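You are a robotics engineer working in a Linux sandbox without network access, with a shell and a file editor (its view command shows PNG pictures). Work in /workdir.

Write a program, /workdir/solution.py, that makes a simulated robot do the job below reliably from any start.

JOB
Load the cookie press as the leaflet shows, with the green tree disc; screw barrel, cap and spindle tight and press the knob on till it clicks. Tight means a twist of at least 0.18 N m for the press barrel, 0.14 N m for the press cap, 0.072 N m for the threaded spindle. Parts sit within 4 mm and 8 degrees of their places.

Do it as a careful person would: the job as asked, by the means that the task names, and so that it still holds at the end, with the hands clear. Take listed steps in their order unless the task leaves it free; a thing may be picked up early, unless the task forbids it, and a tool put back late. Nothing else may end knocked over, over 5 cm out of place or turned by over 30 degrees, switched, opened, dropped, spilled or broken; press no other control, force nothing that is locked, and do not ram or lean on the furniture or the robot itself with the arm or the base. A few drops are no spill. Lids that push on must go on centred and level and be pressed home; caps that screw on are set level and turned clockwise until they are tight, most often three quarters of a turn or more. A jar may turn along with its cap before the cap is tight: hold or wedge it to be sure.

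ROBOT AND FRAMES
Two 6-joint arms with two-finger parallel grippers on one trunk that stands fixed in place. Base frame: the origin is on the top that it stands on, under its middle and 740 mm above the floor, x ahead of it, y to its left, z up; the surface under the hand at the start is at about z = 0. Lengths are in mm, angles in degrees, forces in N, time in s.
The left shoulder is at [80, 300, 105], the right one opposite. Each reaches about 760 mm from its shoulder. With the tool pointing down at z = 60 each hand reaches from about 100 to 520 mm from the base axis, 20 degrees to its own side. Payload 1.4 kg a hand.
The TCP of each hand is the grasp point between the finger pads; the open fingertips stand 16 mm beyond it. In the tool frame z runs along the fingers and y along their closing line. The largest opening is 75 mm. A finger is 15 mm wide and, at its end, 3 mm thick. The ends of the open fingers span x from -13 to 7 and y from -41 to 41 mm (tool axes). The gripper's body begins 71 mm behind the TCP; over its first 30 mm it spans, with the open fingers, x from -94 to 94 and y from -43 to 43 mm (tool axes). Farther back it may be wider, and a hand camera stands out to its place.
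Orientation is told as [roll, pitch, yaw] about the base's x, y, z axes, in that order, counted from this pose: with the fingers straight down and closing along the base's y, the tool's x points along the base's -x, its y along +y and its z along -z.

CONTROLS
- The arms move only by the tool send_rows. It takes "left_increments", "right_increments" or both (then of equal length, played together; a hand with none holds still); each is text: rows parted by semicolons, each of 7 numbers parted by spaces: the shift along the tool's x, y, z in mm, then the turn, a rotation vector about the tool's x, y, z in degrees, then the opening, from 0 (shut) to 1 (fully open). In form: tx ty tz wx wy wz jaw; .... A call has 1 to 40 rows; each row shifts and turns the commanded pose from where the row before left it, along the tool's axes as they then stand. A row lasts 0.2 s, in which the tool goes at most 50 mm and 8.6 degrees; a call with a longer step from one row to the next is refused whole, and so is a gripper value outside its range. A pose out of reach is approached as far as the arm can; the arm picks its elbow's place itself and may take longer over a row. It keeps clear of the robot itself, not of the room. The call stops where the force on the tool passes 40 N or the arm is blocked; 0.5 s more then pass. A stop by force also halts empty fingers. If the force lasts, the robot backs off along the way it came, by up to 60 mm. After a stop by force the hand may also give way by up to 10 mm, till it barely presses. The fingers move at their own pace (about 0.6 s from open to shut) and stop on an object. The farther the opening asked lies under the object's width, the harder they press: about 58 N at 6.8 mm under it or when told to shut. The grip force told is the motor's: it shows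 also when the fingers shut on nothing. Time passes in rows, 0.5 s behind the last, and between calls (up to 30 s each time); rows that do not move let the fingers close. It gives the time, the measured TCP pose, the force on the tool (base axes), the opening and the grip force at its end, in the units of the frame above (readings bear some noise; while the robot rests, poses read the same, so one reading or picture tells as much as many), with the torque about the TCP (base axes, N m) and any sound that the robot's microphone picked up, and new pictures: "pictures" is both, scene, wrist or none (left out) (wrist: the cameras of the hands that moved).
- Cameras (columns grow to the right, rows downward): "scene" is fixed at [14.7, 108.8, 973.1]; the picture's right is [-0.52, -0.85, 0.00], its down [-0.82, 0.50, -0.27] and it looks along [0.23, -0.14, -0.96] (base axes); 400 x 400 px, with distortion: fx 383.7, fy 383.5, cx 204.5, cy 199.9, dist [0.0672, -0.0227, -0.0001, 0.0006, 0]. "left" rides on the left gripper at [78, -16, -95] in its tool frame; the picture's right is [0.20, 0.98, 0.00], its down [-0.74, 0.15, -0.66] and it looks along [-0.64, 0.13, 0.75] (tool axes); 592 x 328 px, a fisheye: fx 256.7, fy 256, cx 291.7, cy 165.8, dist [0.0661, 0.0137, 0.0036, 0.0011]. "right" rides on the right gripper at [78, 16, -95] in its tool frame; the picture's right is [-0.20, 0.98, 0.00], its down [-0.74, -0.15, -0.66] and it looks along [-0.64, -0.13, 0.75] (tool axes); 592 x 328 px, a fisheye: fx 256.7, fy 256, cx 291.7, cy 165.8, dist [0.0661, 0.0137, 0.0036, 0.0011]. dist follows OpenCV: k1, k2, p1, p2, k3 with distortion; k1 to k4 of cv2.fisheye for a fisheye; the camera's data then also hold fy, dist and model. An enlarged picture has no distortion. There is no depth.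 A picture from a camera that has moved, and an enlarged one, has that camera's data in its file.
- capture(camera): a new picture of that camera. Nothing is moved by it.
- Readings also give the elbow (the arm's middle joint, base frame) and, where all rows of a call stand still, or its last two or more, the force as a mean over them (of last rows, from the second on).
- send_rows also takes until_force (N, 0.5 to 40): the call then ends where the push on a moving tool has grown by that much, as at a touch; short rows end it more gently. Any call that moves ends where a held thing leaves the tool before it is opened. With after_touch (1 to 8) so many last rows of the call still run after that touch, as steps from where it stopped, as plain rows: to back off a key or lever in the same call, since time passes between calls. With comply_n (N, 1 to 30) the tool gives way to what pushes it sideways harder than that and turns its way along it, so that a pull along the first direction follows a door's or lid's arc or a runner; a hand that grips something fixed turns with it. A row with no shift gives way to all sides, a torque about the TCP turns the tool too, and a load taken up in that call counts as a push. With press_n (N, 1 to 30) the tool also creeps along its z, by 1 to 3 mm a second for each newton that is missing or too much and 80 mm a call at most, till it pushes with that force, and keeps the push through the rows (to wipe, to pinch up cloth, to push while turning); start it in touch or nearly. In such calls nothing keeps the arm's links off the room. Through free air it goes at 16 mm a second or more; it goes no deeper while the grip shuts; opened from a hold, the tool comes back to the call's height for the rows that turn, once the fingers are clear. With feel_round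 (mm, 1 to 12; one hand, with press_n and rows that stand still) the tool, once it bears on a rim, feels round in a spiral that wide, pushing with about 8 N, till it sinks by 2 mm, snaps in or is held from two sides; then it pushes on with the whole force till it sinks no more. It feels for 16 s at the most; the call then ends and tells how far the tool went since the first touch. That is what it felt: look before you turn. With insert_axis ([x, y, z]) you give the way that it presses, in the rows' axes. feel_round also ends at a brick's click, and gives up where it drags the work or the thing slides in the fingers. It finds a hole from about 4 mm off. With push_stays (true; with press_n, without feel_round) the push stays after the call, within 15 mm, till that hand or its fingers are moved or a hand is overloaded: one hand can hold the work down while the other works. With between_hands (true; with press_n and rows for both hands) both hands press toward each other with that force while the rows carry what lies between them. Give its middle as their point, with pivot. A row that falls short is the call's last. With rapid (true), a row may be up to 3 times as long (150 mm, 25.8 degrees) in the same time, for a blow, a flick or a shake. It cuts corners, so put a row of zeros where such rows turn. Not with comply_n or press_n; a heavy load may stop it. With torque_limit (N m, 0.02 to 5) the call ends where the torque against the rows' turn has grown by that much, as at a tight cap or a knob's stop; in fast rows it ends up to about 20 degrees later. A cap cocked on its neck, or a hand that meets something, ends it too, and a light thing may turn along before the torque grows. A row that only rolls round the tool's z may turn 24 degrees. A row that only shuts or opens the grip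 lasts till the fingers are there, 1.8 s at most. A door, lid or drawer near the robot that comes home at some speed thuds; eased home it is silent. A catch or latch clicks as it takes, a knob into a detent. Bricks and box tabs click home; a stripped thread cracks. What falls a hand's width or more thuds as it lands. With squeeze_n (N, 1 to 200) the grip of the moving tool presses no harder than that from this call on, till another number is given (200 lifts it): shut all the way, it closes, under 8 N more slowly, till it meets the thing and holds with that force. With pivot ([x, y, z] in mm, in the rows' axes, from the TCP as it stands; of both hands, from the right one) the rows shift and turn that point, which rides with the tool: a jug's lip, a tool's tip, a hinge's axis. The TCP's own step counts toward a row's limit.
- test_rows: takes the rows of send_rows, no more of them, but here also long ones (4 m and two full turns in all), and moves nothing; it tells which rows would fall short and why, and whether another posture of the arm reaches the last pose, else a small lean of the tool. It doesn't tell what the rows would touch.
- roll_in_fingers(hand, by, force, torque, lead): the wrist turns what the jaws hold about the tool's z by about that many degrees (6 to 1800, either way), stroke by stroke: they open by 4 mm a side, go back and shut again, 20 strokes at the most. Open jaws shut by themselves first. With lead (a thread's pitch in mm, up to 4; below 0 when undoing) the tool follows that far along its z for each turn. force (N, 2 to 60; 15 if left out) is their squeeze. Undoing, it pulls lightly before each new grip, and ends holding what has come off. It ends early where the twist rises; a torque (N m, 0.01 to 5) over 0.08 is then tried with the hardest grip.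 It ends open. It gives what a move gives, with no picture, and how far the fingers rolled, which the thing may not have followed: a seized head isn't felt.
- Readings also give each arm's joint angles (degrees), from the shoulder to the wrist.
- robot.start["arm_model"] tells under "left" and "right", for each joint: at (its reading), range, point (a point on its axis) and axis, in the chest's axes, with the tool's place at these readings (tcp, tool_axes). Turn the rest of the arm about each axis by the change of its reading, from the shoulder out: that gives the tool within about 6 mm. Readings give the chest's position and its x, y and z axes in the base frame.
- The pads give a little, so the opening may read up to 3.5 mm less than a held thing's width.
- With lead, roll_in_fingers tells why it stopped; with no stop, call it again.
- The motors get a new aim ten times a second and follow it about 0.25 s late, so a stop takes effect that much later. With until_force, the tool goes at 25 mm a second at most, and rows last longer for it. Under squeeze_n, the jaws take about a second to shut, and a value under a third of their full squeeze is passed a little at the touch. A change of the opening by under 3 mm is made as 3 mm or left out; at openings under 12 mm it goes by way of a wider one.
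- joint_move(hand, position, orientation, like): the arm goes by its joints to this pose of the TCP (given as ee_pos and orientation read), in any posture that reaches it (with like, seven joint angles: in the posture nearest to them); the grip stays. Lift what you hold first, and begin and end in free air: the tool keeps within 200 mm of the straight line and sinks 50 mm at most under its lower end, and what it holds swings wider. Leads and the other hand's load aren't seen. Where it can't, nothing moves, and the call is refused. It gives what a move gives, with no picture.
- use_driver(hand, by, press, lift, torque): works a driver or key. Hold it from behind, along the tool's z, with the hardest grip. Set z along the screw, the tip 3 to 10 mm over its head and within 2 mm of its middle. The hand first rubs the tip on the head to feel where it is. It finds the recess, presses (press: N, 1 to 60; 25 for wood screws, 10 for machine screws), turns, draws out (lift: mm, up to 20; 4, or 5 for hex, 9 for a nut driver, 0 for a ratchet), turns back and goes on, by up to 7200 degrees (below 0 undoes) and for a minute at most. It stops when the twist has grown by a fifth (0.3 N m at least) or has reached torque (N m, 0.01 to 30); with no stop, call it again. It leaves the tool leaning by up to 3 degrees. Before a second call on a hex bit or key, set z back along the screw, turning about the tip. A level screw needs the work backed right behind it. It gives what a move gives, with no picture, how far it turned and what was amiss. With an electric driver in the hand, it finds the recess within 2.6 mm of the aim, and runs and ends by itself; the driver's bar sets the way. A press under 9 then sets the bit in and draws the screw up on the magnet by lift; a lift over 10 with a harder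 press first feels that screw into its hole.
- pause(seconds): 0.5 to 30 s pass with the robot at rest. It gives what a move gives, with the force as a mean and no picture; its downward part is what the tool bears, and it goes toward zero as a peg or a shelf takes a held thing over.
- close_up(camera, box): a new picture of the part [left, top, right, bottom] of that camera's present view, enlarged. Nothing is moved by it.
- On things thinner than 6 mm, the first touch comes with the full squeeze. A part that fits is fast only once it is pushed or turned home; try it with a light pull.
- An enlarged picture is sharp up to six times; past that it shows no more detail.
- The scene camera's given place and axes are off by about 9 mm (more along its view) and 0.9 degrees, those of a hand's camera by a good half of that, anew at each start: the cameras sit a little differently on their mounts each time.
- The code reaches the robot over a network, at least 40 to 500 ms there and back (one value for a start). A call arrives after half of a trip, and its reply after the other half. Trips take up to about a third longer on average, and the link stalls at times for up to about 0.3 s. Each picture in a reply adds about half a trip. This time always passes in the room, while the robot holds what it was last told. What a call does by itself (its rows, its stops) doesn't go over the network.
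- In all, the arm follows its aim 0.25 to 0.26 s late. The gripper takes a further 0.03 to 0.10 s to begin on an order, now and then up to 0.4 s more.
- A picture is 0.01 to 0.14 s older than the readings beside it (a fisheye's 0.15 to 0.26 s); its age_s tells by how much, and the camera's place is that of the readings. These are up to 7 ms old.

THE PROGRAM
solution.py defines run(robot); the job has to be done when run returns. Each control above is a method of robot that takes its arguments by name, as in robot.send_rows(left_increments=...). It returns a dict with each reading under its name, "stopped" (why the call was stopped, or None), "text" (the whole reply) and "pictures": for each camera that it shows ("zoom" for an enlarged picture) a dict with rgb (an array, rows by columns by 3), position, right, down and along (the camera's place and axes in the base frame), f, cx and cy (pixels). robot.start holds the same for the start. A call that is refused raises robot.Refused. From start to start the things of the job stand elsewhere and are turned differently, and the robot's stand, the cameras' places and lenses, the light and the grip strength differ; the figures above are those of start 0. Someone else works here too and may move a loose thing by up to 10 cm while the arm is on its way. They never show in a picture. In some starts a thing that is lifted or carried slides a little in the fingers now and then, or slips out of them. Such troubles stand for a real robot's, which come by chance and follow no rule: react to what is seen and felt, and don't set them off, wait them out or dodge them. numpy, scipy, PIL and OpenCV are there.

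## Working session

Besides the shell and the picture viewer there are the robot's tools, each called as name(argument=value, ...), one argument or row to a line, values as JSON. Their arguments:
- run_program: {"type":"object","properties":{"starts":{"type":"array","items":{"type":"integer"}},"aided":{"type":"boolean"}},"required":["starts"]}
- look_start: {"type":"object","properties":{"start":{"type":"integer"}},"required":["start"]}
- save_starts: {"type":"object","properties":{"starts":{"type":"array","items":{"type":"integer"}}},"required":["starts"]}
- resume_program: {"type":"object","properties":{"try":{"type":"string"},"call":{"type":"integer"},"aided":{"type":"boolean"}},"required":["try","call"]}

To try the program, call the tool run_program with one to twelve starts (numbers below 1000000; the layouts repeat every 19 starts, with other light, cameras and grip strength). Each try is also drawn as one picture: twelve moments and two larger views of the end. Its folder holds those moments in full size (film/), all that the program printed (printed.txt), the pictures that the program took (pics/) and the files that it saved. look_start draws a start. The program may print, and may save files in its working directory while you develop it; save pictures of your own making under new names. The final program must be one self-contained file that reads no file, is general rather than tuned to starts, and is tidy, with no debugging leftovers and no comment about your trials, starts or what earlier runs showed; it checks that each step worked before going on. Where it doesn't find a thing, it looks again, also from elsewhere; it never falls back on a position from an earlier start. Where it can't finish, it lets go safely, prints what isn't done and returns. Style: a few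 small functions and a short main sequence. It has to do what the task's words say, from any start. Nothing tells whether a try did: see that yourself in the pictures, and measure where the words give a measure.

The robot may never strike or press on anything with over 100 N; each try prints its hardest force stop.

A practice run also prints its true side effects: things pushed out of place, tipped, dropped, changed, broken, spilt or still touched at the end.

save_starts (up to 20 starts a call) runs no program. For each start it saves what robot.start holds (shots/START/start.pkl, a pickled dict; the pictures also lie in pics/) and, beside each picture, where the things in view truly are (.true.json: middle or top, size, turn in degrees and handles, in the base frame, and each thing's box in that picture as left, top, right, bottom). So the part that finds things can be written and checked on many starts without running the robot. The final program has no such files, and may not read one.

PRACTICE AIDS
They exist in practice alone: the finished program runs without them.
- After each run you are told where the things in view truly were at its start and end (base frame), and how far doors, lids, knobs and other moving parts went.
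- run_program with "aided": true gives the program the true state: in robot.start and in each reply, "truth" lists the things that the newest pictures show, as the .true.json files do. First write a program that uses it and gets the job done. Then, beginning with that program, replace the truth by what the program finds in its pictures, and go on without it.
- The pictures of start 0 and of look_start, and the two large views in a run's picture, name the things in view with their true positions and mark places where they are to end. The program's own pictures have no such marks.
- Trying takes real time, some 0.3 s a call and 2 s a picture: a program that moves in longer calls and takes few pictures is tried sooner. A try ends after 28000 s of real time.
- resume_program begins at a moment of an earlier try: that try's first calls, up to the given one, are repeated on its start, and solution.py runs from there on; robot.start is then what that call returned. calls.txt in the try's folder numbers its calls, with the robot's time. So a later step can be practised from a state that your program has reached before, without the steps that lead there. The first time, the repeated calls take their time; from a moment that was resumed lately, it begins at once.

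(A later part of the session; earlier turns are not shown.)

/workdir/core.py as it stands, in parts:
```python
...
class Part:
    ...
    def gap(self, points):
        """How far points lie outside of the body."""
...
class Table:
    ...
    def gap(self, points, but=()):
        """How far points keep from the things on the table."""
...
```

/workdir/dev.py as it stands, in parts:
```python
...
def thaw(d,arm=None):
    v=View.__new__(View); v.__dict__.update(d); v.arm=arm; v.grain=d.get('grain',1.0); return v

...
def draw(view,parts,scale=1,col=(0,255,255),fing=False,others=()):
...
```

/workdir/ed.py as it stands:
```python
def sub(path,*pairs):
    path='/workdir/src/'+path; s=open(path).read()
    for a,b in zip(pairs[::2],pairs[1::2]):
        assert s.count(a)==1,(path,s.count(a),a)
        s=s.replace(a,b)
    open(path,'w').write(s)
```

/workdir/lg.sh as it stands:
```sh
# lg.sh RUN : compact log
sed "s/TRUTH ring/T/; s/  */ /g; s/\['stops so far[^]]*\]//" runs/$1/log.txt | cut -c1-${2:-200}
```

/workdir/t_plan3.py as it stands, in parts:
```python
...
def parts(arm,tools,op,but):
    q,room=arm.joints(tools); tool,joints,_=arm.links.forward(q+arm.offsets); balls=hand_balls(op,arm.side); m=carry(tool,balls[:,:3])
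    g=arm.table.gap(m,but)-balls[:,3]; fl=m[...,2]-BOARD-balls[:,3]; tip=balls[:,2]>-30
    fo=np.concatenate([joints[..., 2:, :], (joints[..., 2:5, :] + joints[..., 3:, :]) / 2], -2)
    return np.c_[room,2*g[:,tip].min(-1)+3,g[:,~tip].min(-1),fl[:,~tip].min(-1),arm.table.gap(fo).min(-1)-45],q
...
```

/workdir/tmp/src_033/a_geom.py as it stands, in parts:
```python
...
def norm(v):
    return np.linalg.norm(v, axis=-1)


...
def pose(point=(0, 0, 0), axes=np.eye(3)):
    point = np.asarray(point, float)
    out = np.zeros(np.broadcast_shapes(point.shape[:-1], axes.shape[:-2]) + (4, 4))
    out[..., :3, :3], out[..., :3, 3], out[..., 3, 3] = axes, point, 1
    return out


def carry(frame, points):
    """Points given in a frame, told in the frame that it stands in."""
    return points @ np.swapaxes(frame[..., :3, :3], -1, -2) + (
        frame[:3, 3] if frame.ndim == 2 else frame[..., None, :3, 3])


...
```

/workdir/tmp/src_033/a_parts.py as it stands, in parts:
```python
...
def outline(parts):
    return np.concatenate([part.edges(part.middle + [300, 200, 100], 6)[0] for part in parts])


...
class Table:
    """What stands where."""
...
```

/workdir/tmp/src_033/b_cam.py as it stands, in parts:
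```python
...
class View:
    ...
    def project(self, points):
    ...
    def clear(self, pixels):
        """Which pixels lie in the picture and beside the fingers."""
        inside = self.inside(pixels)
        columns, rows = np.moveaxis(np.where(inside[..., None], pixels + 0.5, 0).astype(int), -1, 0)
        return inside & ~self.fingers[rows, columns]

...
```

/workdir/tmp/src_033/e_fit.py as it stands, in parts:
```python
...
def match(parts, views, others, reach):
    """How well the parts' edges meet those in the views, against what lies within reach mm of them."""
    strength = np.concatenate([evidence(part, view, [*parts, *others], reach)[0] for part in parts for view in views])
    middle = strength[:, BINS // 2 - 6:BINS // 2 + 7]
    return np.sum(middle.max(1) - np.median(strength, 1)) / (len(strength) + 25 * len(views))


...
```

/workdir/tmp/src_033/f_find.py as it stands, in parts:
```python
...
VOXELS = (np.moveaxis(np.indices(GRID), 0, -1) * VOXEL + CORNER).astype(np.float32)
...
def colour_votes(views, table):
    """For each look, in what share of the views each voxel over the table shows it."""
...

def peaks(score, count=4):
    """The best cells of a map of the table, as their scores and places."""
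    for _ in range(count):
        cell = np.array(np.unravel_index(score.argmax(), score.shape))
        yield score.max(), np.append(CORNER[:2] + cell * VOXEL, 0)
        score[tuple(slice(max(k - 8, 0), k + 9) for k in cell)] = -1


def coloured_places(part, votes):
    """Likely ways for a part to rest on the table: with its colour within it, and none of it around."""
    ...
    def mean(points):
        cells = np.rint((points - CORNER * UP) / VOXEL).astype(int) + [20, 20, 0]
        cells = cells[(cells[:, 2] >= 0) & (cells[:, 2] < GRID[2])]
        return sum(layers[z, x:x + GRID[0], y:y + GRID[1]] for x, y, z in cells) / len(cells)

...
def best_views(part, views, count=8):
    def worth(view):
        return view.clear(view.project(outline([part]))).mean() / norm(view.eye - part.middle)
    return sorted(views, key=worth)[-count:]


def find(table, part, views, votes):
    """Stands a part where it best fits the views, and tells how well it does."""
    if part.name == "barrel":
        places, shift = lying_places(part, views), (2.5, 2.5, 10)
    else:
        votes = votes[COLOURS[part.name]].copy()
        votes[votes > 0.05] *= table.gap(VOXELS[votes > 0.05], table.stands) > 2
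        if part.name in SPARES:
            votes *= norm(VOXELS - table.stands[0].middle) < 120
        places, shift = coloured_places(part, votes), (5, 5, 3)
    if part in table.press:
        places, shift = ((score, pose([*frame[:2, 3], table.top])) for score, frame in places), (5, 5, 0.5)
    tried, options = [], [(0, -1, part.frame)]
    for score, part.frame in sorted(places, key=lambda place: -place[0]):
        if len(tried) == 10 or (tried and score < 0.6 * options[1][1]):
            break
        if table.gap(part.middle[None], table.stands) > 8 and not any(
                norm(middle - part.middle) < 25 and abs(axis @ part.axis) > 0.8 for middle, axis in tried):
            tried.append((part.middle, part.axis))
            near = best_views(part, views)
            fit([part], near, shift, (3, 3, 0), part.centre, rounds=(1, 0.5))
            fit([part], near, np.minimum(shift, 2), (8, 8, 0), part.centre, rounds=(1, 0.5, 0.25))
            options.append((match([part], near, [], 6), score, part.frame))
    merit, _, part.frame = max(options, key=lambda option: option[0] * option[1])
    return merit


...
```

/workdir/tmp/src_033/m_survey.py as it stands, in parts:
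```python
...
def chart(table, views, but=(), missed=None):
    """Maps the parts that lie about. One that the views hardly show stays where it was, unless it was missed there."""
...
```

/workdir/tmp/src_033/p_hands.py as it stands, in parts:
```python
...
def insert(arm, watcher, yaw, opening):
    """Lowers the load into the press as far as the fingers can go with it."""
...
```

```bash
cd /workdir; for b in 033_start48 033_start58; do echo "=== $b"; sh lg.sh $b 200 | grep -E "^\*\*|^!!|>> assemble|<< take|lay_aside|FAILED|<< stance|>> put_in" | grep -v "MOVED \(ring\|disc\)" | cut -c1-170; done
```

```text
=== 033_start48
>> assemble 38 DISC cpu 39
<< stance left score 16.0 pitch 12 aside False
** MOVED barrel 46 [350.0, 79.0, 32.0] [335.0, 64.0, 32.0] 90
<< take left w 46.0 | T [234. 106. 74.] t0 y-87
>> put_in 48 disc left
>> assemble 72 BARREL cpu 49
 fit f074_021_barrel find_near FAILED [0.17, 0.21] at [397.2 190.4 34.6] moved [0. 0. 0.] tilt 93.2 by 0.0 | T [335. 64. 32.] t90 y-136
 fit f074_022_barrel find_near FAILED [0.21, 0.24] at [393.1 208.2 34.5] moved [0. 0. 0.] tilt 93.0 by 0.0 | T [335. 64. 32.] t90 y-136
 fit f074_023_barrel find_near FAILED [0.18, 0.27] at [394.4 199.3 18.9] moved [0. 0. 0.] tilt 75.9 by 0.0 | T [335. 64. 32.] t90 y-136
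 fit f074_024_barrel find_near FAILED [0.18, 0.23] at [395.4 181.4 18.9] moved [0. 0. 0.] tilt 75.9 by 0.0 | T [335. 64. 32.] t90 y-136
 fit f074_025_barrel find_near FAILED [0.2, 0.21] at [395. 172.3 34.4] moved [0. 0. 0.] tilt 93.0 by 0.0 | T [335. 64. 32.] t90 y-136
 fit f074_026_barrel find_near FAILED [0.19, 0.21] at [393.7 181.2 50. ] moved [0. 0. 0.] tilt 110.3 by 0.0 | T [335. 64. 32.] t90 y-136
 fit f074_027_barrel find_near FAILED [0.17, 0.25] at [392.7 199.2 50. ] moved [0. 0. 0.] tilt 110.3 by 0.0 | T [335. 64. 32.] t90 y-136
!! barrel: the barrel is not where it should be
 fit f112_028_barrel find_near FAILED [0.19, 0.2] at [381.1 186.9 32.5] moved [0. 0. 0.] tilt 91.0 by 0.0 | T [335. 64. 32.] t90 y-136
 fit f112_029_barrel find_near FAILED [0.16, 0.18] at [377.7 169. 32.5] moved [0. 0. 0.] tilt 91.0 by 0.0 | T [335. 64. 32.] t90 y-136
 fit f112_030_barrel find_near FAILED [0.19, 0.19] at [377.5 178. 48. ] moved [0. 0. 0.] tilt 108.3 by 0.0 | T [335. 64. 32.] t90 y-136
 fit f112_031_barrel find_near FAILED [0.21, 0.28] at [377.8 195.9 48. ] moved [0. 0. 0.] tilt 108.3 by 0.0 | T [335. 64. 32.] t90 y-136
 fit f112_032_barrel find_near FAILED [0.15, 0.27] at [378.2 204.9 32.5] moved [0. 0. 0.] tilt 91.0 by 0.0 | T [335. 64. 32.] t90 y-136
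 fit f112_033_barrel find_near FAILED [0.19, 0.17] at [378.3 195.9 16.9] moved [0. 0. 0.] tilt 73.8 by 0.0 | T [335. 64. 32.] t90 y-136
 fit f112_034_barrel find_near FAILED [0.17, 0.19] at [378.1 178. 16.9] moved [0. 0. 0.] tilt 73.8 by 0.0 | T [335. 64. 32.] t90 y-136
!! barrel: the barrel is not where it should be
<< stance left score 14.0 pitch -65 aside False
<< stance left score 14.0 pitch -65 aside False
<< take left w 46.4 | T [336. 64. 81.] t90 y-136
>> put_in 168 barrel left
>> assemble 255 DOUGH cpu 161
<< stance left score 15.0 pitch 28 aside False
<< take left w 33.1 | T [331. 156. 97.] t0 y-87
>> put_in 267 dough left
>> assemble 304 PISTON cpu 195
<< stance right score 16.0 pitch 12 aside False
** MOVED piston 314 [262.0, -239.0, 20.0] [262.0, -239.0, 69.0] 0
<< take right w 17.6 | T [ 262. -239. 69.] t0 y-51
>> put_in 315 piston right
 fit f327_116_piston register FAILED [0.26, 0.22] at [238.8 -97. 108.9] moved [0. 0. 0.] tilt 0.8 by 0.0 | T [ -1. 0. 116.] t1 y38
 fit f330_120_piston register FAILED [0.14, 0.14] at [241.4 -95.6 92.9] moved [0. 0. 0.] tilt 2.0 by 0.0 | T [ -1. 0. 102.] t1 y38
>> assemble 335 CAP cpu 216
<< stance right score 16.0 pitch 12 aside False
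<< take right w 55.0 | T [ 348. -233. 71.] t0 y38
>> put_in 344 cap right
>> assemble 416 SPINDLE cpu 240
<< stance right score 16.0 pitch 30 aside False
!! spindle: the spindle is not where it should be
<< stance right score 3.3 pitch 55 aside False
 fit f465_152_spindle find_near FAILED [0.25, 0.36] at [ 92.3 252.3 4.4] moved [0. 0. 0.] tilt 4.8 by 0.0 | T [ 343. -298. 62.] t3 y-87
 fit f465_153_spindle find_near FAILED [0.21, 0.36] at [ 92.4 233.6 6.3] moved [0. 0. 0.] tilt 16.3 by 0.0 | T [ 343. -298. 62.] t3 y-87
 fit f465_154_spindle find_near FAILED [0.24, 0.35] at [108.4 242.9 6.2] moved [0. 0. 0.] tilt 15.7 by 0.0 | T [ 343. -298. 62.] t3 y-87
 fit f465_155_spindle find_near FAILED [0.21, 0.18] at [108.4 261.3 7.5] moved [0. 0. 0.] tilt 20.1 by 0.0 | T [ 343. -298. 62.] t3 y-87
 fit f465_156_spindle find_near FAILED [0.27, 0.22] at [ 92.5 270.5 8.9] moved [0. 0. 0.] tilt 24.1 by 0.0 | T [ 343. -298. 62.] t3 y-87
 fit f465_157_spindle find_near FAILED [0.24, 0.33] at [ 76.5 261.3 9. ] moved [0. 0. 0.] tilt 24.5 by 0.0 | T [ 343. -298. 62.] t3 y-87
 fit f465_158_spindle find_near FAILED [0.21, 0.21] at [ 76.4 242.8 7.8] moved [0. 0. 0.] tilt 21.0 by 0.0 | T [ 343. -298. 62.] t3 y-87
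!! spindle: the spindle is not where it should be
<< stance right score 11.0 pitch 65 aside False
 fit f508_159_spindle find_near FAILED [0.18, 0.27] at [105. 221.5 7.9] moved [0. 0. 0.] tilt 11.2 by 0.0 | T [ 343. -298. 62.] t3 y-87
 fit f508_160_spindle find_near FAILED [0.21, 0.27] at [104.3 203.7 13.7] moved [0. 0. 0.] tilt 29.2 by 0.0 | T [ 343. -298. 62.] t3 y-87
 fit f508_161_spindle find_near FAILED [0.18, 0.3] at [120.3 212.9 14.5] moved [0. 0. 0.] tilt 30.9 by 0.0 | T [ 343. -298. 62.] t3 y-87
 fit f508_162_spindle find_near FAILED [0.21, 0.3] at [120.6 231.2 11.9] moved [0. 0. 0.] tilt 24.9 by 0.0 | T [ 343. -298. 62.] t3 y-87
 fit f508_163_spindle find_near FAILED [0.29, 0.3] at [104.8 240.2 8.4] moved [0. 0. 0.] tilt 13.9 by 0.0 | T [ 343. -298. 62.] t3 y-87
 fit f508_164_spindle find_near FAILED [0.24, 0.24] at [ 88.8 231. 7.6] moved [0. 0. 0.] tilt 9.8 by 0.0 | T [ 343. -298. 62.] t3 y-87
 fit f508_165_spindle find_near FAILED [0.19, 0.18] at [ 88.6 212.7 10.3] moved [0. 0. 0.] tilt 20.6 by 0.0 | T [ 343. -298. 62.] t3 y-87
!! spindle: the spindle is not where it should be
<< stance right score 16.0 pitch 30 aside False
<< take right w 20.7 | T [ 344. -297. 111.] t4 y-87
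>> put_in 558 spindle right
>> assemble 797 KNOB cpu 366
<< stance right score 4.1 pitch 22 aside False
** MOVED knob 806 [197.0, -299.0, 18.0] [197.0, -299.0, 68.0] 1
<< take right w 42.5 | T [ 197. -299. 68.] t1 y110
>> put_in 807 knob right
!! The press is loaded, tight and has its knob on.
=== 033_start58
>> assemble 39 DISC cpu 39
<< stance left score 15.8 pitch 12 aside False
<< take left w 46.1 | T [244. 67. 75.] t1 y-107
>> put_in 48 disc left
>> assemble 67 BARREL cpu 48
<< stance right score 14.5 pitch -55 aside False
<< stance right score 14.5 pitch -55 aside False
<< take right w 46.1 | T [339. -31. 81.] t90 y175
>> put_in 79 barrel right
>> assemble 157 DOUGH cpu 72
<< stance right score 15.5 pitch 28 aside False
<< take right w 33.1 | T [311. 45. 95.] t0 y158
>> put_in 166 dough right
>> assemble 192 PISTON cpu 90
<< stance right score 15.6 pitch 12 aside False
<< take right w 16.5 | T [ 243. -265. 70.] t1 y-105
>> put_in 201 piston right
 fit f227_094_piston register FAILED [0.02, 0.02] at [ 234.3 -159.9 89.8] moved [0. 0. 0.] tilt 1.3 by 0.0 | T [ -1. 0. 101.] t1 y-22
>> assemble 233 CAP cpu 118
<< stance right score 16.0 pitch 12 aside False
<< take right w 54.8 | T [ 350. -204. 71.] t0 y95
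>> put_in 242 cap right
>> assemble 323 SPINDLE cpu 157
<< stance right score 13.5 pitch 55 aside False
 fit f326_133_spindle find_near FAILED [0.23, 0.27] at [104.2 251.2 -0.1] moved [0. 0. 0.] tilt 4.9 by 0.0 | T [ 344. -347. 62.] t0 y-88
 fit f326_134_spindle find_near FAILED [0.17, 0.23] at [104.2 232.5 1.6] moved [0. 0. 0.] tilt 15.1 by 0.0 | T [ 344. -347. 62.] t0 y-88
 fit f326_135_spindle find_near FAILED [0.22, 0.22] at [120.2 241.7 2.5] moved [0. 0. 0.] tilt 18.7 by 0.0 | T [ 344. -347. 62.] t0 y-88
 fit f326_136_spindle find_near FAILED [0.2, 0.23] at [120.2 260.1 4.1] moved [0. 0. 0.] tilt 23.4 by 0.0 | T [ 344. -347. 62.] t0 y-88
 fit f326_137_spindle find_near FAILED [0.19, 0.25] at [104.2 269.3 4.7] moved [0. 0. 0.] tilt 24.9 by 0.0 | T [ 344. -347. 62.] t0 y-88
 fit f326_138_spindle find_near FAILED [0.23, 0.28] at [ 88.2 260.2 3.7] moved [0. 0. 0.] tilt 22.3 by 0.0 | T [ 344. -347. 62.] t0 y-88
 fit f326_139_spindle find_near FAILED [0.21, 0.1] at [ 88.2 241.8 2.1] moved [0. 0. 0.] tilt 17.4 by 0.0 | T [ 344. -347. 62.] t0 y-88
!! spindle: the spindle is not where it should be
<< stance right score 15.2 pitch 30 aside False
!! spindle: the spindle is not where it should be
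<< stance right score 15.2 pitch 30 aside False
<< take right w 20.6 | T [ 343. -346. 113.] t1 y-89
>> put_in 414 spindle right
>> assemble 664 KNOB cpu 234
<< stance right score 13.2 pitch 35 aside False
** MOVED knob 673 [260.0, -350.0, 19.0] [259.0, -350.0, 68.0] 0
<< take right w 41.8 | T [ 259. -350. 69.] t0 y-171
>> put_in 674 knob right
 fit f706_233_knob register FAILED [0.2, 0.17] at [ 225.7 -170.3 219.3] moved [0. 0. 0.] tilt 4.6 by 0.0 | T [ 8. 8. 231.] t6 y-94
!! The press is loaded, tight and has its knob on.
```

```bash
cd /workdir; sh lg.sh 033_start48 250 | sed -n '/assemble 416/,/>> search/p' | cut -c1-220; sh lg.sh 033_start48 900 | grep -E "<< chart|find spindle" | sed 's/.*piston/piston/'; echo; sh lg.sh 033_start58 250 | awk '/stance right score 15.2 pitch 30/{c++} c==1' | head -24 | cut -c1-220;  sh lg.sh 033_start58 900 | grep -E "<< chart|find spindle" | sed 's/.*piston/piston/'
```

```text
>> assemble 416 SPINDLE cpu 240
<< stance right score 16.0 pitch 30 aside False
 #417 1249.3 r n16 [322.7, -324.5, 144.8] [-1.2, -31.7, 48.9] F [3.82, -2.34, 2.47] [-0.1, 0.1, 0.04] w 74.9 0.1 
 fit f418_151_spindle find_near [0.45, 0.45] at [ 329.6 -305.8 10.2] moved [0.9 0.6 0.3] tilt 0.8 by 0.5 | T [ 341. -299. 62.] t0 y-86
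 #419 1251.8 r n5 [330.1, -314.5, 128.2] [-1.0, -31.8, 48.8] F [-0.7, -1.51, 2.63] [0.07, 0.0, 0.11] w 37.8 0.2 
 #420 1254.0 r n7 [338.7, -302.9, 104.6] [-1.1, -31.6, 48.9] F [-0.88, -0.97, 2.54] [0.07, 0.05, 0.1] w 37.8 0.0 
 #421 1256.4 r n7 {'squeeze_n': 200} [338.6, -302.9, 104.4] [-1.1, -31.7, 48.8] F [2.49, -1.82, 5.05] [-0.03, 0.15, 0.04] w 20.3 54.2 
 #422 1259.4 r n9 [340.1, -302.9, 154.8] [-1.7, -31.8, 49.1] F [-4.15, 0.3, -3.63] [-0.01, -0.02, 0.0] w 0.0 42.0 stopped in row 9 (right hand): the held thing left the tool; the commanded pose is now the measured one ['
!! spindle: the spindle is not where it should be
>> withdraw 422 left
>> withdraw 422 right
 #423 1261.3 r n6 [340.0, -302.9, 154.7] [-1.7, -31.8, 49.1] F [0.49, -0.29, 0.9] [0.03, -0.02, 0.02] w 0.0 41.3 
 #424 1263.0 r n4 [340.0, -303.0, 154.7] [-1.7, -31.8, 49.1] F [-0.11, -0.18, 0.18] [0.03, 0.0, 0.02] w 12.1 0.1 
 #425 1265.0 r n6 [329.6, -315.4, 180.7] [-1.9, -31.9, 49.1] F [0.6, 1.44, -3.68] [-0.07, -0.06, -0.06] w 12.1 0.2 
>> search 425 spindle
<< find spindle 0.32
piston [ 252. -245. 23.] t0 spindle [ 329. -308. 64.] t0
<< find spindle 0.28
piston [ 252. -245. 24.] t1 spindle [ 329. -307. 64.] t1
<< find spindle 0.27
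piston [ 252. -245. 24.] t2 spindle [ 329. -307. 64.] t1
<< find spindle 0.10
piston [239. -97. 109.] t0 cap [239. -97. 125.] t0 cross disc [236. 38. 28.] t1 star disc [234. 162. 28.] t1 knob [ 185. -303. 23.] t3 spindle [ 95. 249. 58.] t5
<< find spindle 0.11
piston [239. -97. 109.] t0 cap [239. -97. 125.] t0 cross disc [236. 38. 29.] t0 star disc [234. 162. 27.] t1 knob [ 185. -303. 22.] t2 spindle [ 98. 229. 61.] t11
<< find spindle 0.27
piston [239. -97. 109.] t0 cap [239. -97. 125.] t0 cross disc [237. 38. 28.] t1 star disc [234. 162. 28.] t1 knob [ 185. -303. 21.] t2 spindle [ 333. -306. 63.] t2

<< stance right score 15.2 pitch 30 aside False
 #365 1031.5 r n10 [316.5, -342.0, 145.1] [1.0, -30.6, -11.9] F [0.17, 0.9, 2.13] [0.0, 0.1, -0.11] w 75.1 0.1 
 fit f366_140_spindle find_near [0.47, 0.48] at [ 335.9 -356.4 8.5] moved [ 1.6 -1.4 1. ] tilt 0.4 by 0.9 | T [ 344. -347. 62.] t0 y-88
 #367 1033.5 r n4 [326.8, -344.6, 129.4] [0.4, -31.2, -11.4] F [-0.05, 0.41, 2.5] [0.12, 0.08, 0.0] w 38.0 0.0 
 #368 1039.4 r n26 [328.3, -345.0, 128.5] [0.4, -31.7, -11.4] F [-2.5, -0.1, -3.1] [0.01, 0.0, -0.04] w 38.0 0.0 
 #369 1041.2 r n6 [341.2, -346.4, 103.6] [0.4, -31.4, -11.3] F [-1.16, -0.38, 1.98] [0.03, 0.09, 0.03] w 38.0 0.0 
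 #370 1047.2 r n26 [341.6, -347.3, 105.0] [0.3, -31.9, -11.3] F [-0.3, 1.1, -0.7] [0.0, 0.01, -0.01] w 38.0 0.1 
 #371 1049.4 r n7 {'squeeze_n': 200} [341.7, -347.5, 105.0] [0.3, -31.9, -11.4] F [-2.95, 0.7, 0.01] [0.01, -0.01, 0.04] w 20.6 55.8 
 #372 1051.9 r n9 [343.8, -347.6, 154.3] [0.3, -32.3, -11.3] F [-3.81, 0.28, -4.45] [0.0, -0.11, 0.05] w 6.7 56.2 
!! spindle: the spindle is not where it should be
>> withdraw 372 left
>> withdraw 372 right
 #373 1053.7 r n6 [343.7, -347.6, 154.4] [0.3, -32.3, -11.3] F [-3.51, 0.6, -4.36] [0.0, -0.1, 0.0] w 6.7 55.9 
 #374 1055.6 r n4 [343.8, -347.5, 154.5] [0.3, -32.3, -11.3] F [0.26, 0.31, 0.39] [0.04, 0.0, 0.0] w 18.6 0.0 
 #375 1057.5 r n6 [327.7, -345.1, 181.7] [0.3, -32.3, -11.4] F [0.42, -0.18, -3.43] [0.01, -0.08, 0.01] w 18.6 0.0 
>> search 375 spindle
 #376 1060.1 r n10 [208.4, -449.1, 284.7] [0.5, -37.7, -49.8] F [0.49, -0.39, -2.88] [-0.08, -0.06, 0.12] w 74.8 0.1 
 #377 1063.6 l n14 [290.4, 294.9, 160.1] [-2.0, 3.3, -6.7] F [0.06, -0.27, 1.74] [0.03, -0.04, 0.06] w 75.1 0.0 
 #379 1066.3 l n9 [237.4, 129.0, 159.0] [0.4, 3.7, -14.3] F [-4.55, 2.88, -3.5] [-0.1, -0.02, -0.07] w 75.1 0.1 
 #381 1070.8 l n17 [211.1, 74.6, 162.0] [22.2, -2.1, -91.1] F [1.07, -4.57, 2.55] [0.05, 0.13, 0.05] w 75.1 0.1 
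 #383 1076.0 l n22 [212.3, 175.2, 174.9] [-35.2, -29.2, 23.4] F [-0.25, -1.08, 2.88] [0.12, 0.06, 0.01] w 75.1 0.1 
 #385 1080.3 l n17 [262.4, 330.8, 259.6] [24.0, -33.9, -68.9] F [-0.06, -1.78, -3.93] [0.07, -0.03, 0.08] w 75.1 0.1 
 #387 1085.6 l n22 [185.0, 439.1, 268.7] [-2.8, -30.1, 55.6] F [-1.05, -1.66, -4.42] [-0.08, 0.07, -0.08] w 75.1 0.1 
 #388 1091.7 l n26 [188.2, 439.8, 270.2] [-3.1, -31.4, 55.3] F [-1.9, -1.1, -3.5] [-0.05, -0.03, -0.06] w 75.1 0.0 
<< find spindle 0.10
piston [ 238. -272. 20.] t1 spindle [104. 247. 54.] t5
<< find spindle 0.25
piston [ 236. -165. 107.] t0 cap [ 236. -165. 123.] t0 cross disc [229. 3. 25.] t1 star disc [268. 121. 24.] t1 knob [ 249. -351. 19.] t2 spindle [ 335. -355. 62.] t1
<< find spindle 0.28
piston [ 236. -165. 107.] t0 cap [ 236. -165. 123.] t0 cross disc [229. 3. 24.] t1 star disc [269. 121. 24.] t1 knob [ 251. -352. 17.] t3 spindle [ 336. -357. 61.] t1
```

```bash
cd /workdir; ls runs/033_start58/survey* runs/033_start48/survey*; cat dev.py | head -70; cat t_find2.py; sh lg.sh 033_start62 250 | awk '/stance left score 15.5 pitch 63/{c++} c==1' | head -14 | cut -c1-220
```

```text
runs/033_start48/survey110.pkl
runs/033_start48/survey152.pkl
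runs/033_start48/survey38.pkl
runs/033_start48/survey462.pkl
runs/033_start48/survey505.pkl
runs/033_start48/survey549.pkl
runs/033_start58/survey364.pkl
runs/033_start58/survey39.pkl
runs/033_start58/survey406.pkl
"""dev harness: logs every call to log.txt and keeps replies in log.pkl"""
import sys; sys.path.insert(0,'/workdir')
import pickle, time, traceback, numpy as np
import core
from core import *
np.set_printoptions(precision=2,suppress=True,linewidth=220)
F=None
def log(*a):
    global F
    if F is None: F=open('log.txt','w')
    print(*a,file=F,flush=True)
def extra(r): return [l for l in r['text'].split('\n') if not l.startswith(('left_','right_','chest','clock')) and 'allow a turn' not in l and 'times; it has' not in l]
def short(n): return n.replace('press ','').replace('chilled ','').replace('threaded ','').replace('nose ','').replace(' log','').replace('tree ','')
def truth(r): return {short(t['name']):t for t in r.get('truth',[])}
class Spy:
    def __init__(s,robot): s.robot=robot; s.start=robot.start; s.Refused=robot.Refused; s.n=0; s.clock=0; s.truth=truth(robot.start)
    def __getattr__(s,name):
        def call(**kw):
            r=getattr(s.robot,name)(**kw); s.n+=1; s.clock=r.get('clock',s.clock); new=truth(r)
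            for k,t in new.items():
                if k in s.truth and t['centre'][2]<70 and s.truth[k]['centre'][2]<70 and norm(np.subtract(t['centre'],s.truth[k]['centre']))>20: log('** MOVED',k,s.n,s.truth[k]['centre'],t['centre'],t['tilt'])
            s.truth.update(new)
            h=[k[:-11] for k in kw if k.endswith('_increments')] or ([kw['hand']] if 'hand' in kw else [])
            o={k:v for k,v in kw.items() if not k.endswith('_increments') and k!='pictures'}
            if h:
                h=h[0]; n=kw.get(h+'_increments','').count(';')+1
                log(f' #{s.n} {s.clock} {h[0]} n{n}',o or '',r[h+'_ee_pos'],r[h+'_orientation'],'F',r.get(h+'_mean force',r[h+'_force']),r[h+'_moment'],'w',r[h+'_grip_width'],r[h+'_finger_force'],r['stopped'] or '',extra(r) or '')
            return r
        return call
def freeze(v):
    d={k:x for k,x in v.__dict__.items() if k not in ('tones','fingers','hues')}; a=d.pop('arm'); d['name']=a.name; d['offsets']=a.offsets; d['mount']=a.mount; return d
def thaw(d,arm=None):
    v=View.__new__(View); v.__dict__.update(d); v.arm=arm; v.grain=d.get('grain',1.0); return v

def true_part(T,name,yawsign=1):
    t=T[name]; p=Part(name); c=np.array(t['centre'],float); ax=UP
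    p.frame=standing(c-ax*p.height/2,ax); return p
def draw(view,parts,scale=1,col=(0,255,255),fing=False,others=()):
    im=cv2.resize(view.rgb[...,::-1].copy(),None,fx=scale,fy=scale,interpolation=cv2.INTER_CUBIC)
    if fing:
        m=cv2.resize(view.fingers.astype(np.uint8),None,fx=scale,fy=scale); cv2.drawContours(im,cv2.findContours(m,cv2.RETR_LIST,cv2.CHAIN_APPROX_NONE)[0],-1,(255,0,255),1)
    for p in parts:
        P,_=p.edges(view.eye,2.0); px=view.project(P); ok=view.clear(px)
        for b in [*parts,*others]: ok&=~b.hides(P,view.eye)
        for u in (px[ok]+0.5)*scale-0.5: cv2.circle(im,tuple(int(v) for v in u*8),6,col,-1,cv2.LINE_AA,3)
    return im
from off import *
show=sys.argv[1:]
for s in range(19):
    tb,dbg,t=pickle.load(open(f'tmp/table{s}.pkl','rb')); T=tru(s); G=pickle.load(open(f'ref/{s}.pkl','rb'))[1]; out=[]
    for n,opt in dbg:
        if n not in T: continue
        p=tb.parts[n]
        def err(f):
            tl=angle(f[:3,2],UP); return norm(carry(f,p.height/2*UP)-carry(G,np.array(T[n]['centre']))),abs(min(tl,180-tl if n in ('barrel','dough') or 'disc' in n else 999)-min(T[n]['tilt'],180-T[n]['tilt']))
        e,te=err(p.frame)
        if e>7 or te>8: out.append(f'{n[:4]} {e:.0f}/{te:.0f}')
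        if n in show: out.append('['+' '.join(f"{'*' if err(f)[0]<7 and err(f)[1]<9 else 'o' if err(f)[0]<15 else ''}{m*100:.0f},{sc*100:.0f}" for m,f,sc in opt)+']')
    print(s,f'{t:.0f}s',*out)
<< stance left score 15.5 pitch 63 aside False
 #101 302.9 l n35 [325.2, 329.4, 65.7] [-0.8, 26.4, -76.2] F [-0.6, 0.88, 1.83] [-0.08, -0.09, 0.04] w 74.9 0.1 
 fit f102_028_barrel find_near FAILED [0.24, 0.28] at [296.5 416.5 21.4] moved [0. 0. 0.] tilt 90.2 by 0.0 | T [325. 377. 24.] t90 y16
 fit f102_029_barrel find_near FAILED [0.14, 0.31] at [280.1 408.6 23.4] moved [0. 0. 0.] tilt 92.4 by 0.0 | T [325. 377. 24.] t90 y16
 fit f102_030_barrel find_near FAILED [0.11, 0.28] at [287.1 410.6 7. ] moved [0. 0. 0.] tilt 74.2 by 0.0 | T [325. 377. 24.] t90 y16
 fit f102_031_barrel find_near FAILED [0.12, 0.14] at [304.3 415.4 5. ] moved [0. 0. 0.] tilt 72.0 by 0.0 | T [325. 377. 24.] t90 y16
 fit f102_032_barrel find_near FAILED [0.15, 0.17] at [314.5 418.2 19.4] moved [0. 0. 0.] tilt 88.0 by 0.0 | T [325. 377. 24.] t90 y16
 fit f102_033_barrel find_near FAILED [0.13, 0.17] at [307.6 416.2 35.9] moved [0. 0. 0.] tilt 106.2 by 0.0 | T [325. 377. 24.] t90 y16
 fit f102_034_barrel find_near FAILED [0.18, 0.22] at [290.4 411.4 37.9] moved [0. 0. 0.] tilt 108.5 by 0.0 | T [325. 377. 24.] t90 y16
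!! barrel: the barrel is not where it should be
>> withdraw 102 left
 #103 307.1 l n6 [325.1, 329.4, 65.5] [-0.9, 26.5, -76.3] F [-0.67, 0.67, 1.67] [-0.13, -0.04, 0.09] w 74.9 0.1 
>> withdraw 103 right
>> search 103 barrel
```

```bash
cd /workdir; cat > t_sp.py <<'EOF'
from off import *
def load(f):
    vs,st,tb=pickle.load(open(f,'rb')); rb=types.SimpleNamespace(start=st)
    arms=[Arm(rb,'left',tb),Arm(rb,'right',tb)]
    views=[thaw(d,arms[d['name']=='right']) for d in vs]
    for v in views: v.arm.offsets=v.offsets; v.arm.mount=v.mount
    return arms,views,tb
if __name__=='__main__':
  for f,tr in (('runs/033_start58/survey39.pkl',(335,-356,62)),('runs/033_start48/survey462.pkl',(331,-307,63)),('runs/033_start48/survey505.pkl',(331,-307,63))):
    arms,views,tb=load(f); votes=colour_votes(views,tb); p=tb.parts.pop('spindle'); tr=np.array(tr,float)
    v=votes['grey'].copy(); v[v>0.05]*=tb.gap(VOXELS[v>0.05],tb.stands)>2
    pl=sorted(coloured_places(p,v),key=lambda x:-x[0])
    print(f,len(views),[(round(s,2),np.round(carry(fr,54*UP)).tolist(),round(fr[2,2],1)) for s,fr in pl[:8]])
    print(' true:',[(i,round(s,2),round(fr[2,2],1)) for i,(s,fr) in enumerate(pl) if norm(carry(fr,54*UP)-tr)<20][:5])
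    p.frame=pose(tr-54*UP); print(' seen',[round(float(w.clear(w.project(outline([p]))).mean()),1) for w in views],'match',match([p],best_views(p,views),[],6))
    c=np.rint((tr-CORNER)/VOXEL).astype(int); print(np.round(votes['grey'][c[0]-1:c[0]+2,c[1]-1:c[1]+2].max((0,1)),2))
    if '58' in f:
        ims=[draw(w,[p]) for w in views[-8:]]; cv2.imwrite('tmp/a.png',np.vstack([np.hstack(ims[i:i+2]) for i in range(0,8,2)]))
EOF
OMP_NUM_THREADS=1 python t_sp.py
```

```text
runs/033_start58/survey39.pkl 16 [(np.float32(0.41), [104.0, 248.0, 59.0], np.float64(1.0)), (np.float32(0.36), [84.0, -236.0, 59.0], np.float64(1.0)), (np.float32(0.3), [84.0, -236.0, 59.0], np.float64(-1.0)), (np.float32(0.28), [124.0, 320.0, 59.0], np.float64(1.0)), (np.float32(0.28), [88.0, 212.0, 16.0], np.float64(0.0)), (np.float32(0.27), [108.0, -352.0, 59.0], np.float64(1.0)), (np.float32(0.26), [100.0, 248.0, 59.0], np.float64(-1.0)), (np.float32(0.25), [120.0, 452.0, 16.0], np.float64(0.0))]
 true: []
 seen [0.0, 1.0, 0.0, 1.0, 1.0, 0.9, 0.0, 0.2, 0.9, 1.0, 0.4, 1.0, 0.0, 0.0, 1.0, 0.0] match 0.2682562319331055
[0.11 0.12 0.11 0.1  0.1  0.1  0.17 0.28 0.39 0.52 0.54 0.56 0.55 0.54 0.56 0.47 0.53 0.47 0.38 0.4  0.34 0.27 0.35 0.39 0.48 0.65 0.64 0.53 0.47 0.48 0.2  0.03]
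runs/033_start48/survey462.pkl 16 [(np.float32(0.36), [96.0, 244.0, 59.0], np.float64(1.0)), (np.float32(0.29), [84.0, 400.0, 16.0], np.float64(0.0)), (np.float32(0.29), [108.0, 340.0, 16.0], np.float64(0.0)), (np.float32(0.28), [84.0, -236.0, 59.0], np.float64(1.0)), (np.float32(0.27), [108.0, 336.0, 16.0], np.float64(0.0)), (np.float32(0.27), [116.0, 348.0, 16.0], np.float64(0.0)), (np.float32(0.27), [100.0, 332.0, 16.0], np.float64(0.0)), (np.float32(0.26), [84.0, 364.0, 59.0], np.float64(-1.0))]
 true: []
 seen [0.0, 1.0, 0.0, 1.0, 1.0, 1.0, 0.4, 1.0, 1.0, 1.0, 1.0, 1.0, 0.0, 1.0, 1.0, 0.2] match 0.18748799067621175
[0.07 0.07 0.09 0.17 0.18 0.17 0.19 0.28 0.4  0.44 0.65 0.7  0.7  0.62 0.62 0.67 0.61 0.64 0.63 0.58 0.51 0.38 0.29 0.38 0.52 0.76 0.76 0.65 0.44 0.26 0.18 0.22]
runs/033_start48/survey505.pkl 16 [(np.float32(0.39), [88.0, 236.0, 59.0], np.float64(1.0)), (np.float32(0.31), [84.0, -240.0, 59.0], np.float64(1.0)), (np.float32(0.28), [84.0, 236.0, 59.0], np.float64(-1.0)), (np.float32(0.26), [224.0, 468.0, 59.0], np.float64(1.0)), (np.float32(0.25), [88.0, 204.0, 46.0], np.float64(0.7)), (np.float32(0.23), [304.0, 140.0, 16.0], np.float64(0.0)), (np.float32(0.23), [84.0, -236.0, 59.0], np.float64(-1.0)), (np.float32(0.23), [360.0, 152.0, 16.0], np.float64(0.0))]
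 true: [(9, np.float32(0.23), np.float64(1.0))]
 seen [0.0, 1.0, 0.0, 1.0, 1.0, 1.0, 0.0, 1.0, 1.0, 1.0, 1.0, 1.0, 0.0, 1.0, 1.0, 0.3] match 0.2196726205997532
[0.09 0.08 0.08 0.15 0.15 0.14 0.16 0.27 0.43 0.48 0.57 0.59 0.67 0.61 0.61 0.65 0.64 0.63 0.71 0.63 0.57 0.39 0.31 0.36 0.45 0.68 0.72 0.64 0.52 0.26 0.13 0.12]
```

View /workdir/tmp/a.png

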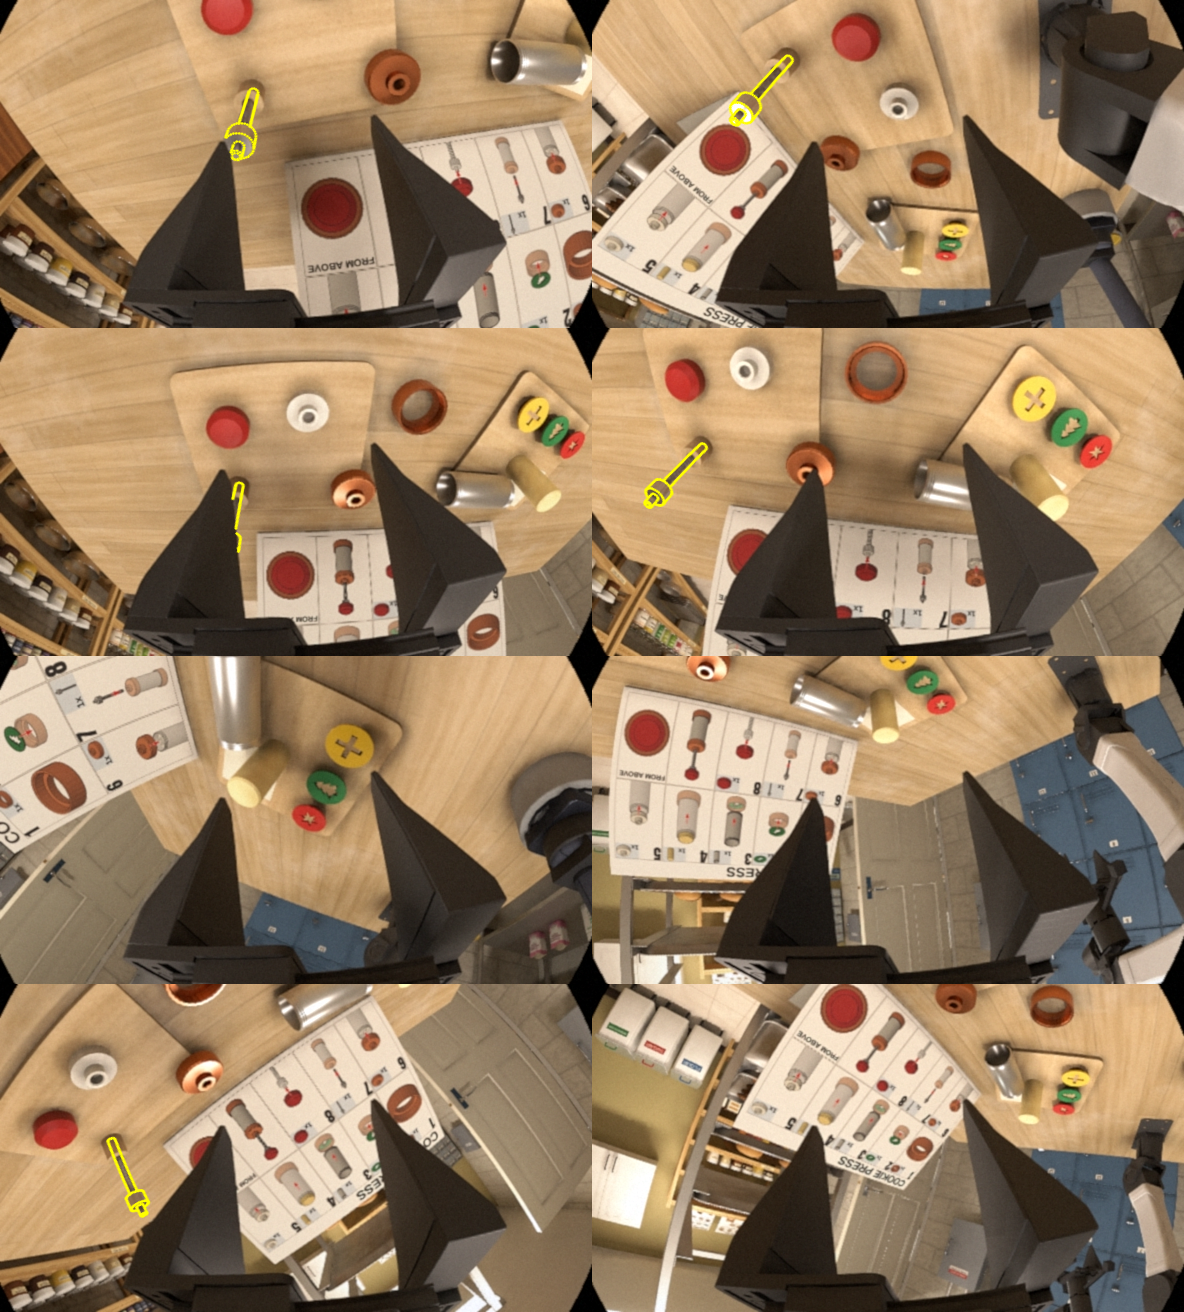

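```bash
cd /workdir; cat ed.py; cat > tmp/e1.py <<'EOF'
import sys; sys.path.insert(0,'/workdir')
from ed import sub
sub('f_find.py',
'''def peaks(score, count=4):''','''def peaks(score, count=6):''',
'''        votes[votes > 0.05] *= table.gap(VOXELS[votes > 0.05], table.stands) > 2
''','''        points = VOXELS[votes > 0.05]
        off_fixtures = np.min([fixture.gap(points) for fixture in table.fixtures[:4]], 0)
        votes[votes > 0.05] *= (table.gap(points, table.stands) > 2) & (off_fixtures > 25)
''',
'''        if len(tried) == 10 or (tried and score < 0.6 * options[1][1]):
''','''        if len(tried) == 10 or (max(option[0] for option in options) > 0.14 and score < 0.6 * options[1][1]):
''')
EOF
python tmp/e1.py; sh build.sh; cat > t_resurvey.py <<'EOF'
"""redo the first survey's chart on saved views; compare with truth"""
from t_sp import *
for f in sys.argv[1:]:
    arms,views,old=load(f); tb=Table(); tb.leaflet=old.leaflet; t0=time.process_time(); merits={}
    plain=core.find
    def fnd(t,p,*a): merits[p.name]=plain(t,p,*a); return merits[p.name]
    core.find=fnd; chart(tb,views); core.find=plain
    T=tru(int(f.split('start')[1].split('/')[0])); names=[n for n in tb.parts if n in T]
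    e=np.array([tb.parts[n].middle-T[n]['centre'] for n in names]); e-=np.median(e,0)
    print(f[5:],f'{time.process_time()-t0:.0f}s',[f'{n} {norm(d):.0f}' for n,d in zip(names,e) if norm(d)>12],'low',{n:round(float(m),2) for n,m in merits.items() if m<0.18 and n in T},flush=True)
EOF
L=$(ls runs/029_*/survey3[0-9].pkl runs/029_*/survey4[0-5].pkl runs/033_*/survey3[0-9].pkl runs/033_*/survey4[0-5].pkl 2>/dev/null); echo $L | wc -w; echo $L | tr ' ' '\n' | OMP_NUM_THREADS=1 xargs -P2 -n12 python t_resurvey.py
```

```text
def sub(path,*pairs):
    path='/workdir/src/'+path; s=open(path).read()
    for a,b in zip(pairs[::2],pairs[1::2]):
        assert s.count(a)==1,(path,s.count(a),a)
        s=s.replace(a,b)
    open(path,'w').write(s)
24
029_start34/survey37.pkl 21s [] low {}
033_start47/survey37.pkl 25s [] low {'cross disc': 0.14}
029_start35/survey37.pkl 29s [] low {'cross disc': 0.15}
033_start48/survey38.pkl 34s [] low {'cross disc': 0.17}
029_start36/survey38.pkl 33s [] low {'cross disc': 0.15}
033_start50/survey37.pkl 27s [] low {'cross disc': 0.17}
033_start51/survey36.pkl 19s [] low {'cross disc': 0.17}
029_start37/survey39.pkl 25s [] low {'star disc': 0.16, 'knob': 0.17, 'ring': 0.17}
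033_start53/survey36.pkl 23s [] low {}
029_start38/survey39.pkl 33s [] low {'disc': 0.16, 'cross disc': 0.15}
033_start55/survey39.pkl 24s [] low {'cross disc': 0.16}
029_start39/survey37.pkl 31s [] low {}
033_start56/survey37.pkl 25s [] low {'star disc': 0.18, 'knob': 0.18}
029_start40/survey36.pkl 33s [] low {'cross disc': 0.16}
033_start57/survey40.pkl 36s [] low {'disc': 0.17, 'cross disc': 0.15, 'knob': 0.14}
029_start41/survey38.pkl 27s [] low {'cross disc': 0.14, 'dough': 0.15}
033_start58/survey39.pkl 30s [] low {'star disc': 0.17}
033_start60/survey41.pkl 27s [] low {'cross disc': 0.16}
029_start42/survey37.pkl 39s [] low {}
033_start62/survey38.pkl 24s [] low {'cross disc': 0.16}
029_start43/survey36.pkl 26s [] low {'cross disc': 0.15}
033_start63/survey38.pkl 26s [] low {'cross disc': 0.16}
029_start44/survey36.pkl 25s [] low {'cross disc': 0.15}
029_start45/survey36.pkl 31s [] low {}
```

```bash
cd /workdir; grep -H "left the tool" runs/0{24,25,26,27,28,29,33}_*/log.txt | sed 's/stopped in/ /; s/the held thing.*//; s/ F \[.*\] w/ w/' | cut -c6-170; grep -h "^!!" runs/0{25,26,27,28,29,33}_*/log.txt | sed 's/[0-9.-]\+/N/g' | sort | uniq -c | sort -rn
```

```text
024_start9/log.txt: #716 1231.2 l n9  [99.0, -80.1, 278.6] [-1.1, -38.8, -91.2] w 0.0 46.3   row 6 (left hand): 
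025_start1/log.txt: #505 901.0 r n4  [235.2, -173.0, 125.1] [-0.7, -13.0, 82.4] w 0.0 39.7   row 1 (right hand): 
025_start1/log.txt:!! cap: the right arm was stopped (  row 1 (right hand): 
027_start6/log.txt: #95 262.3 l n9  [295.4, 130.9, 75.9] [-3.7, 25.0, -124.0] w 0.0 45.3   row 6 (left hand): 
028_start27/log.txt: #78 220.3 l n9  [341.9, 109.6, 84.0] [-13.2, 32.2, -158.9] w 0.0 44.2   row 8 (left hand): 
029_start45/log.txt: #92 248.5 l n22  [291.1, -57.1, 134.2] [-5.2, 40.3, 45.5] w 0.0 41.2   row 15 (left hand): 
029_start45/log.txt: #159 437.9 r n9  [311.4, -59.9, 88.2] [-4.6, 28.4, 127.2] w 0.0 38.2   row 9 (right hand): 
029_start45/log.txt: #381 1071.0 r n9  [306.7, -182.2, 77.8] [-0.9, -14.9, -8.5] w 0.0 40.6   row 8 (right hand): 
033_start48/log.txt: #422 1259.4 r n9  [340.1, -302.9, 154.8] [-1.7, -31.8, 49.1] w 0.0 42.0   row 9 (right hand): 
     35 !! The press is loaded, tight and has its knob onN
     29 !! barrel: the barrel is not where it should be
     24 !! barrel: the press is not where it should be
     18 !! dough: the press is not where it should be
     12 !! dough: the dough is not where it should be
     12 !! cap: the press is not where it should be
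     11 !! knob: there is no room to grip the knob as it lies
     10 !! spindle: the spindle is not where it should be
      8 !! spindle: the press is not where it should be
      8 !! piston: there is no room to grip the piston as it lies
      7 !! barrel: the barrel doesn't get tight
      6 !! cap: the cap doesn't get tight
      4 !! knob: the left arm was stopped (stopped in row N (left hand): the arm was blocked (hand on the other arm); the commanded pose is now the measured one)
      4 !! knob: the knob is not where it should be
      4 !! Stopped: gave up on the barrelN Not done: barrel, dough, piston, cap, spindle, knobN
      3 !! piston: the piston is not where it should be
      3 !! knob: the left arm was stopped (stopped in row N (left hand): the force on the tool passed its limit at N N (the readings are from after the stop) (hand on the other arm); the commanded pose is now the measured one)
      3 !! cap: the cap sits N mm high, N mm aside and N degrees askew
      3 !! barrel: the barrel doesn't go in
      3 !! Stopped: gave up on the doughN Not done: dough, piston, cap, spindle, knobN
      2 !! piston: the piston doesn't show in the fingers
      2 !! dough: the left arm was stopped (out of reach)
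      2 !! dough: the dough sits N mm high, N mm aside and N degrees askew
      2 !! dough: the dough doesn't show in the fingers
      2 !! cap: the cap is not where it should be
      2 !! barrel: the barrel has swung in the fingers
      1 !! spindle: the spindle sits N mm high, N mm aside and N degrees askew
      1 !! spindle: the spindle doesn't get tight
      1 !! knob: the right arm was stopped (out of reach)
      1 !! dough: the right arm was stopped (stopped in row N (right hand): the force on the tool passed its limit at N N (the readings are from after the stop); the commanded pose is now the measured one)
      1 !! dough: the dough has swung in the fingers
      1 !! cap: the right arm was stopped (stopped in row N (right hand): the held thing left the tool; the commanded pose is now the measured one)
      1 !! cap: the cap doesn't show on the press
      1 !! barrel: the barrel sits N mm high, N mm aside and N degrees askew
      1 !! barrel: the barrel doesn't show on the press
      1 !! barrel: the barrel doesn't show in the fingers
      1 !! Stopped: gave up on the spindleN Not done: spindle, knobN
      1 !! Stopped: gave up on the pistonN Not done: piston, cap, spindle, knobN
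      1 !! Stopped: gave up on the knobN Not done: knobN
      1 !! Stopped: gave up on the capN Not done: cap, spindle, knobN
```

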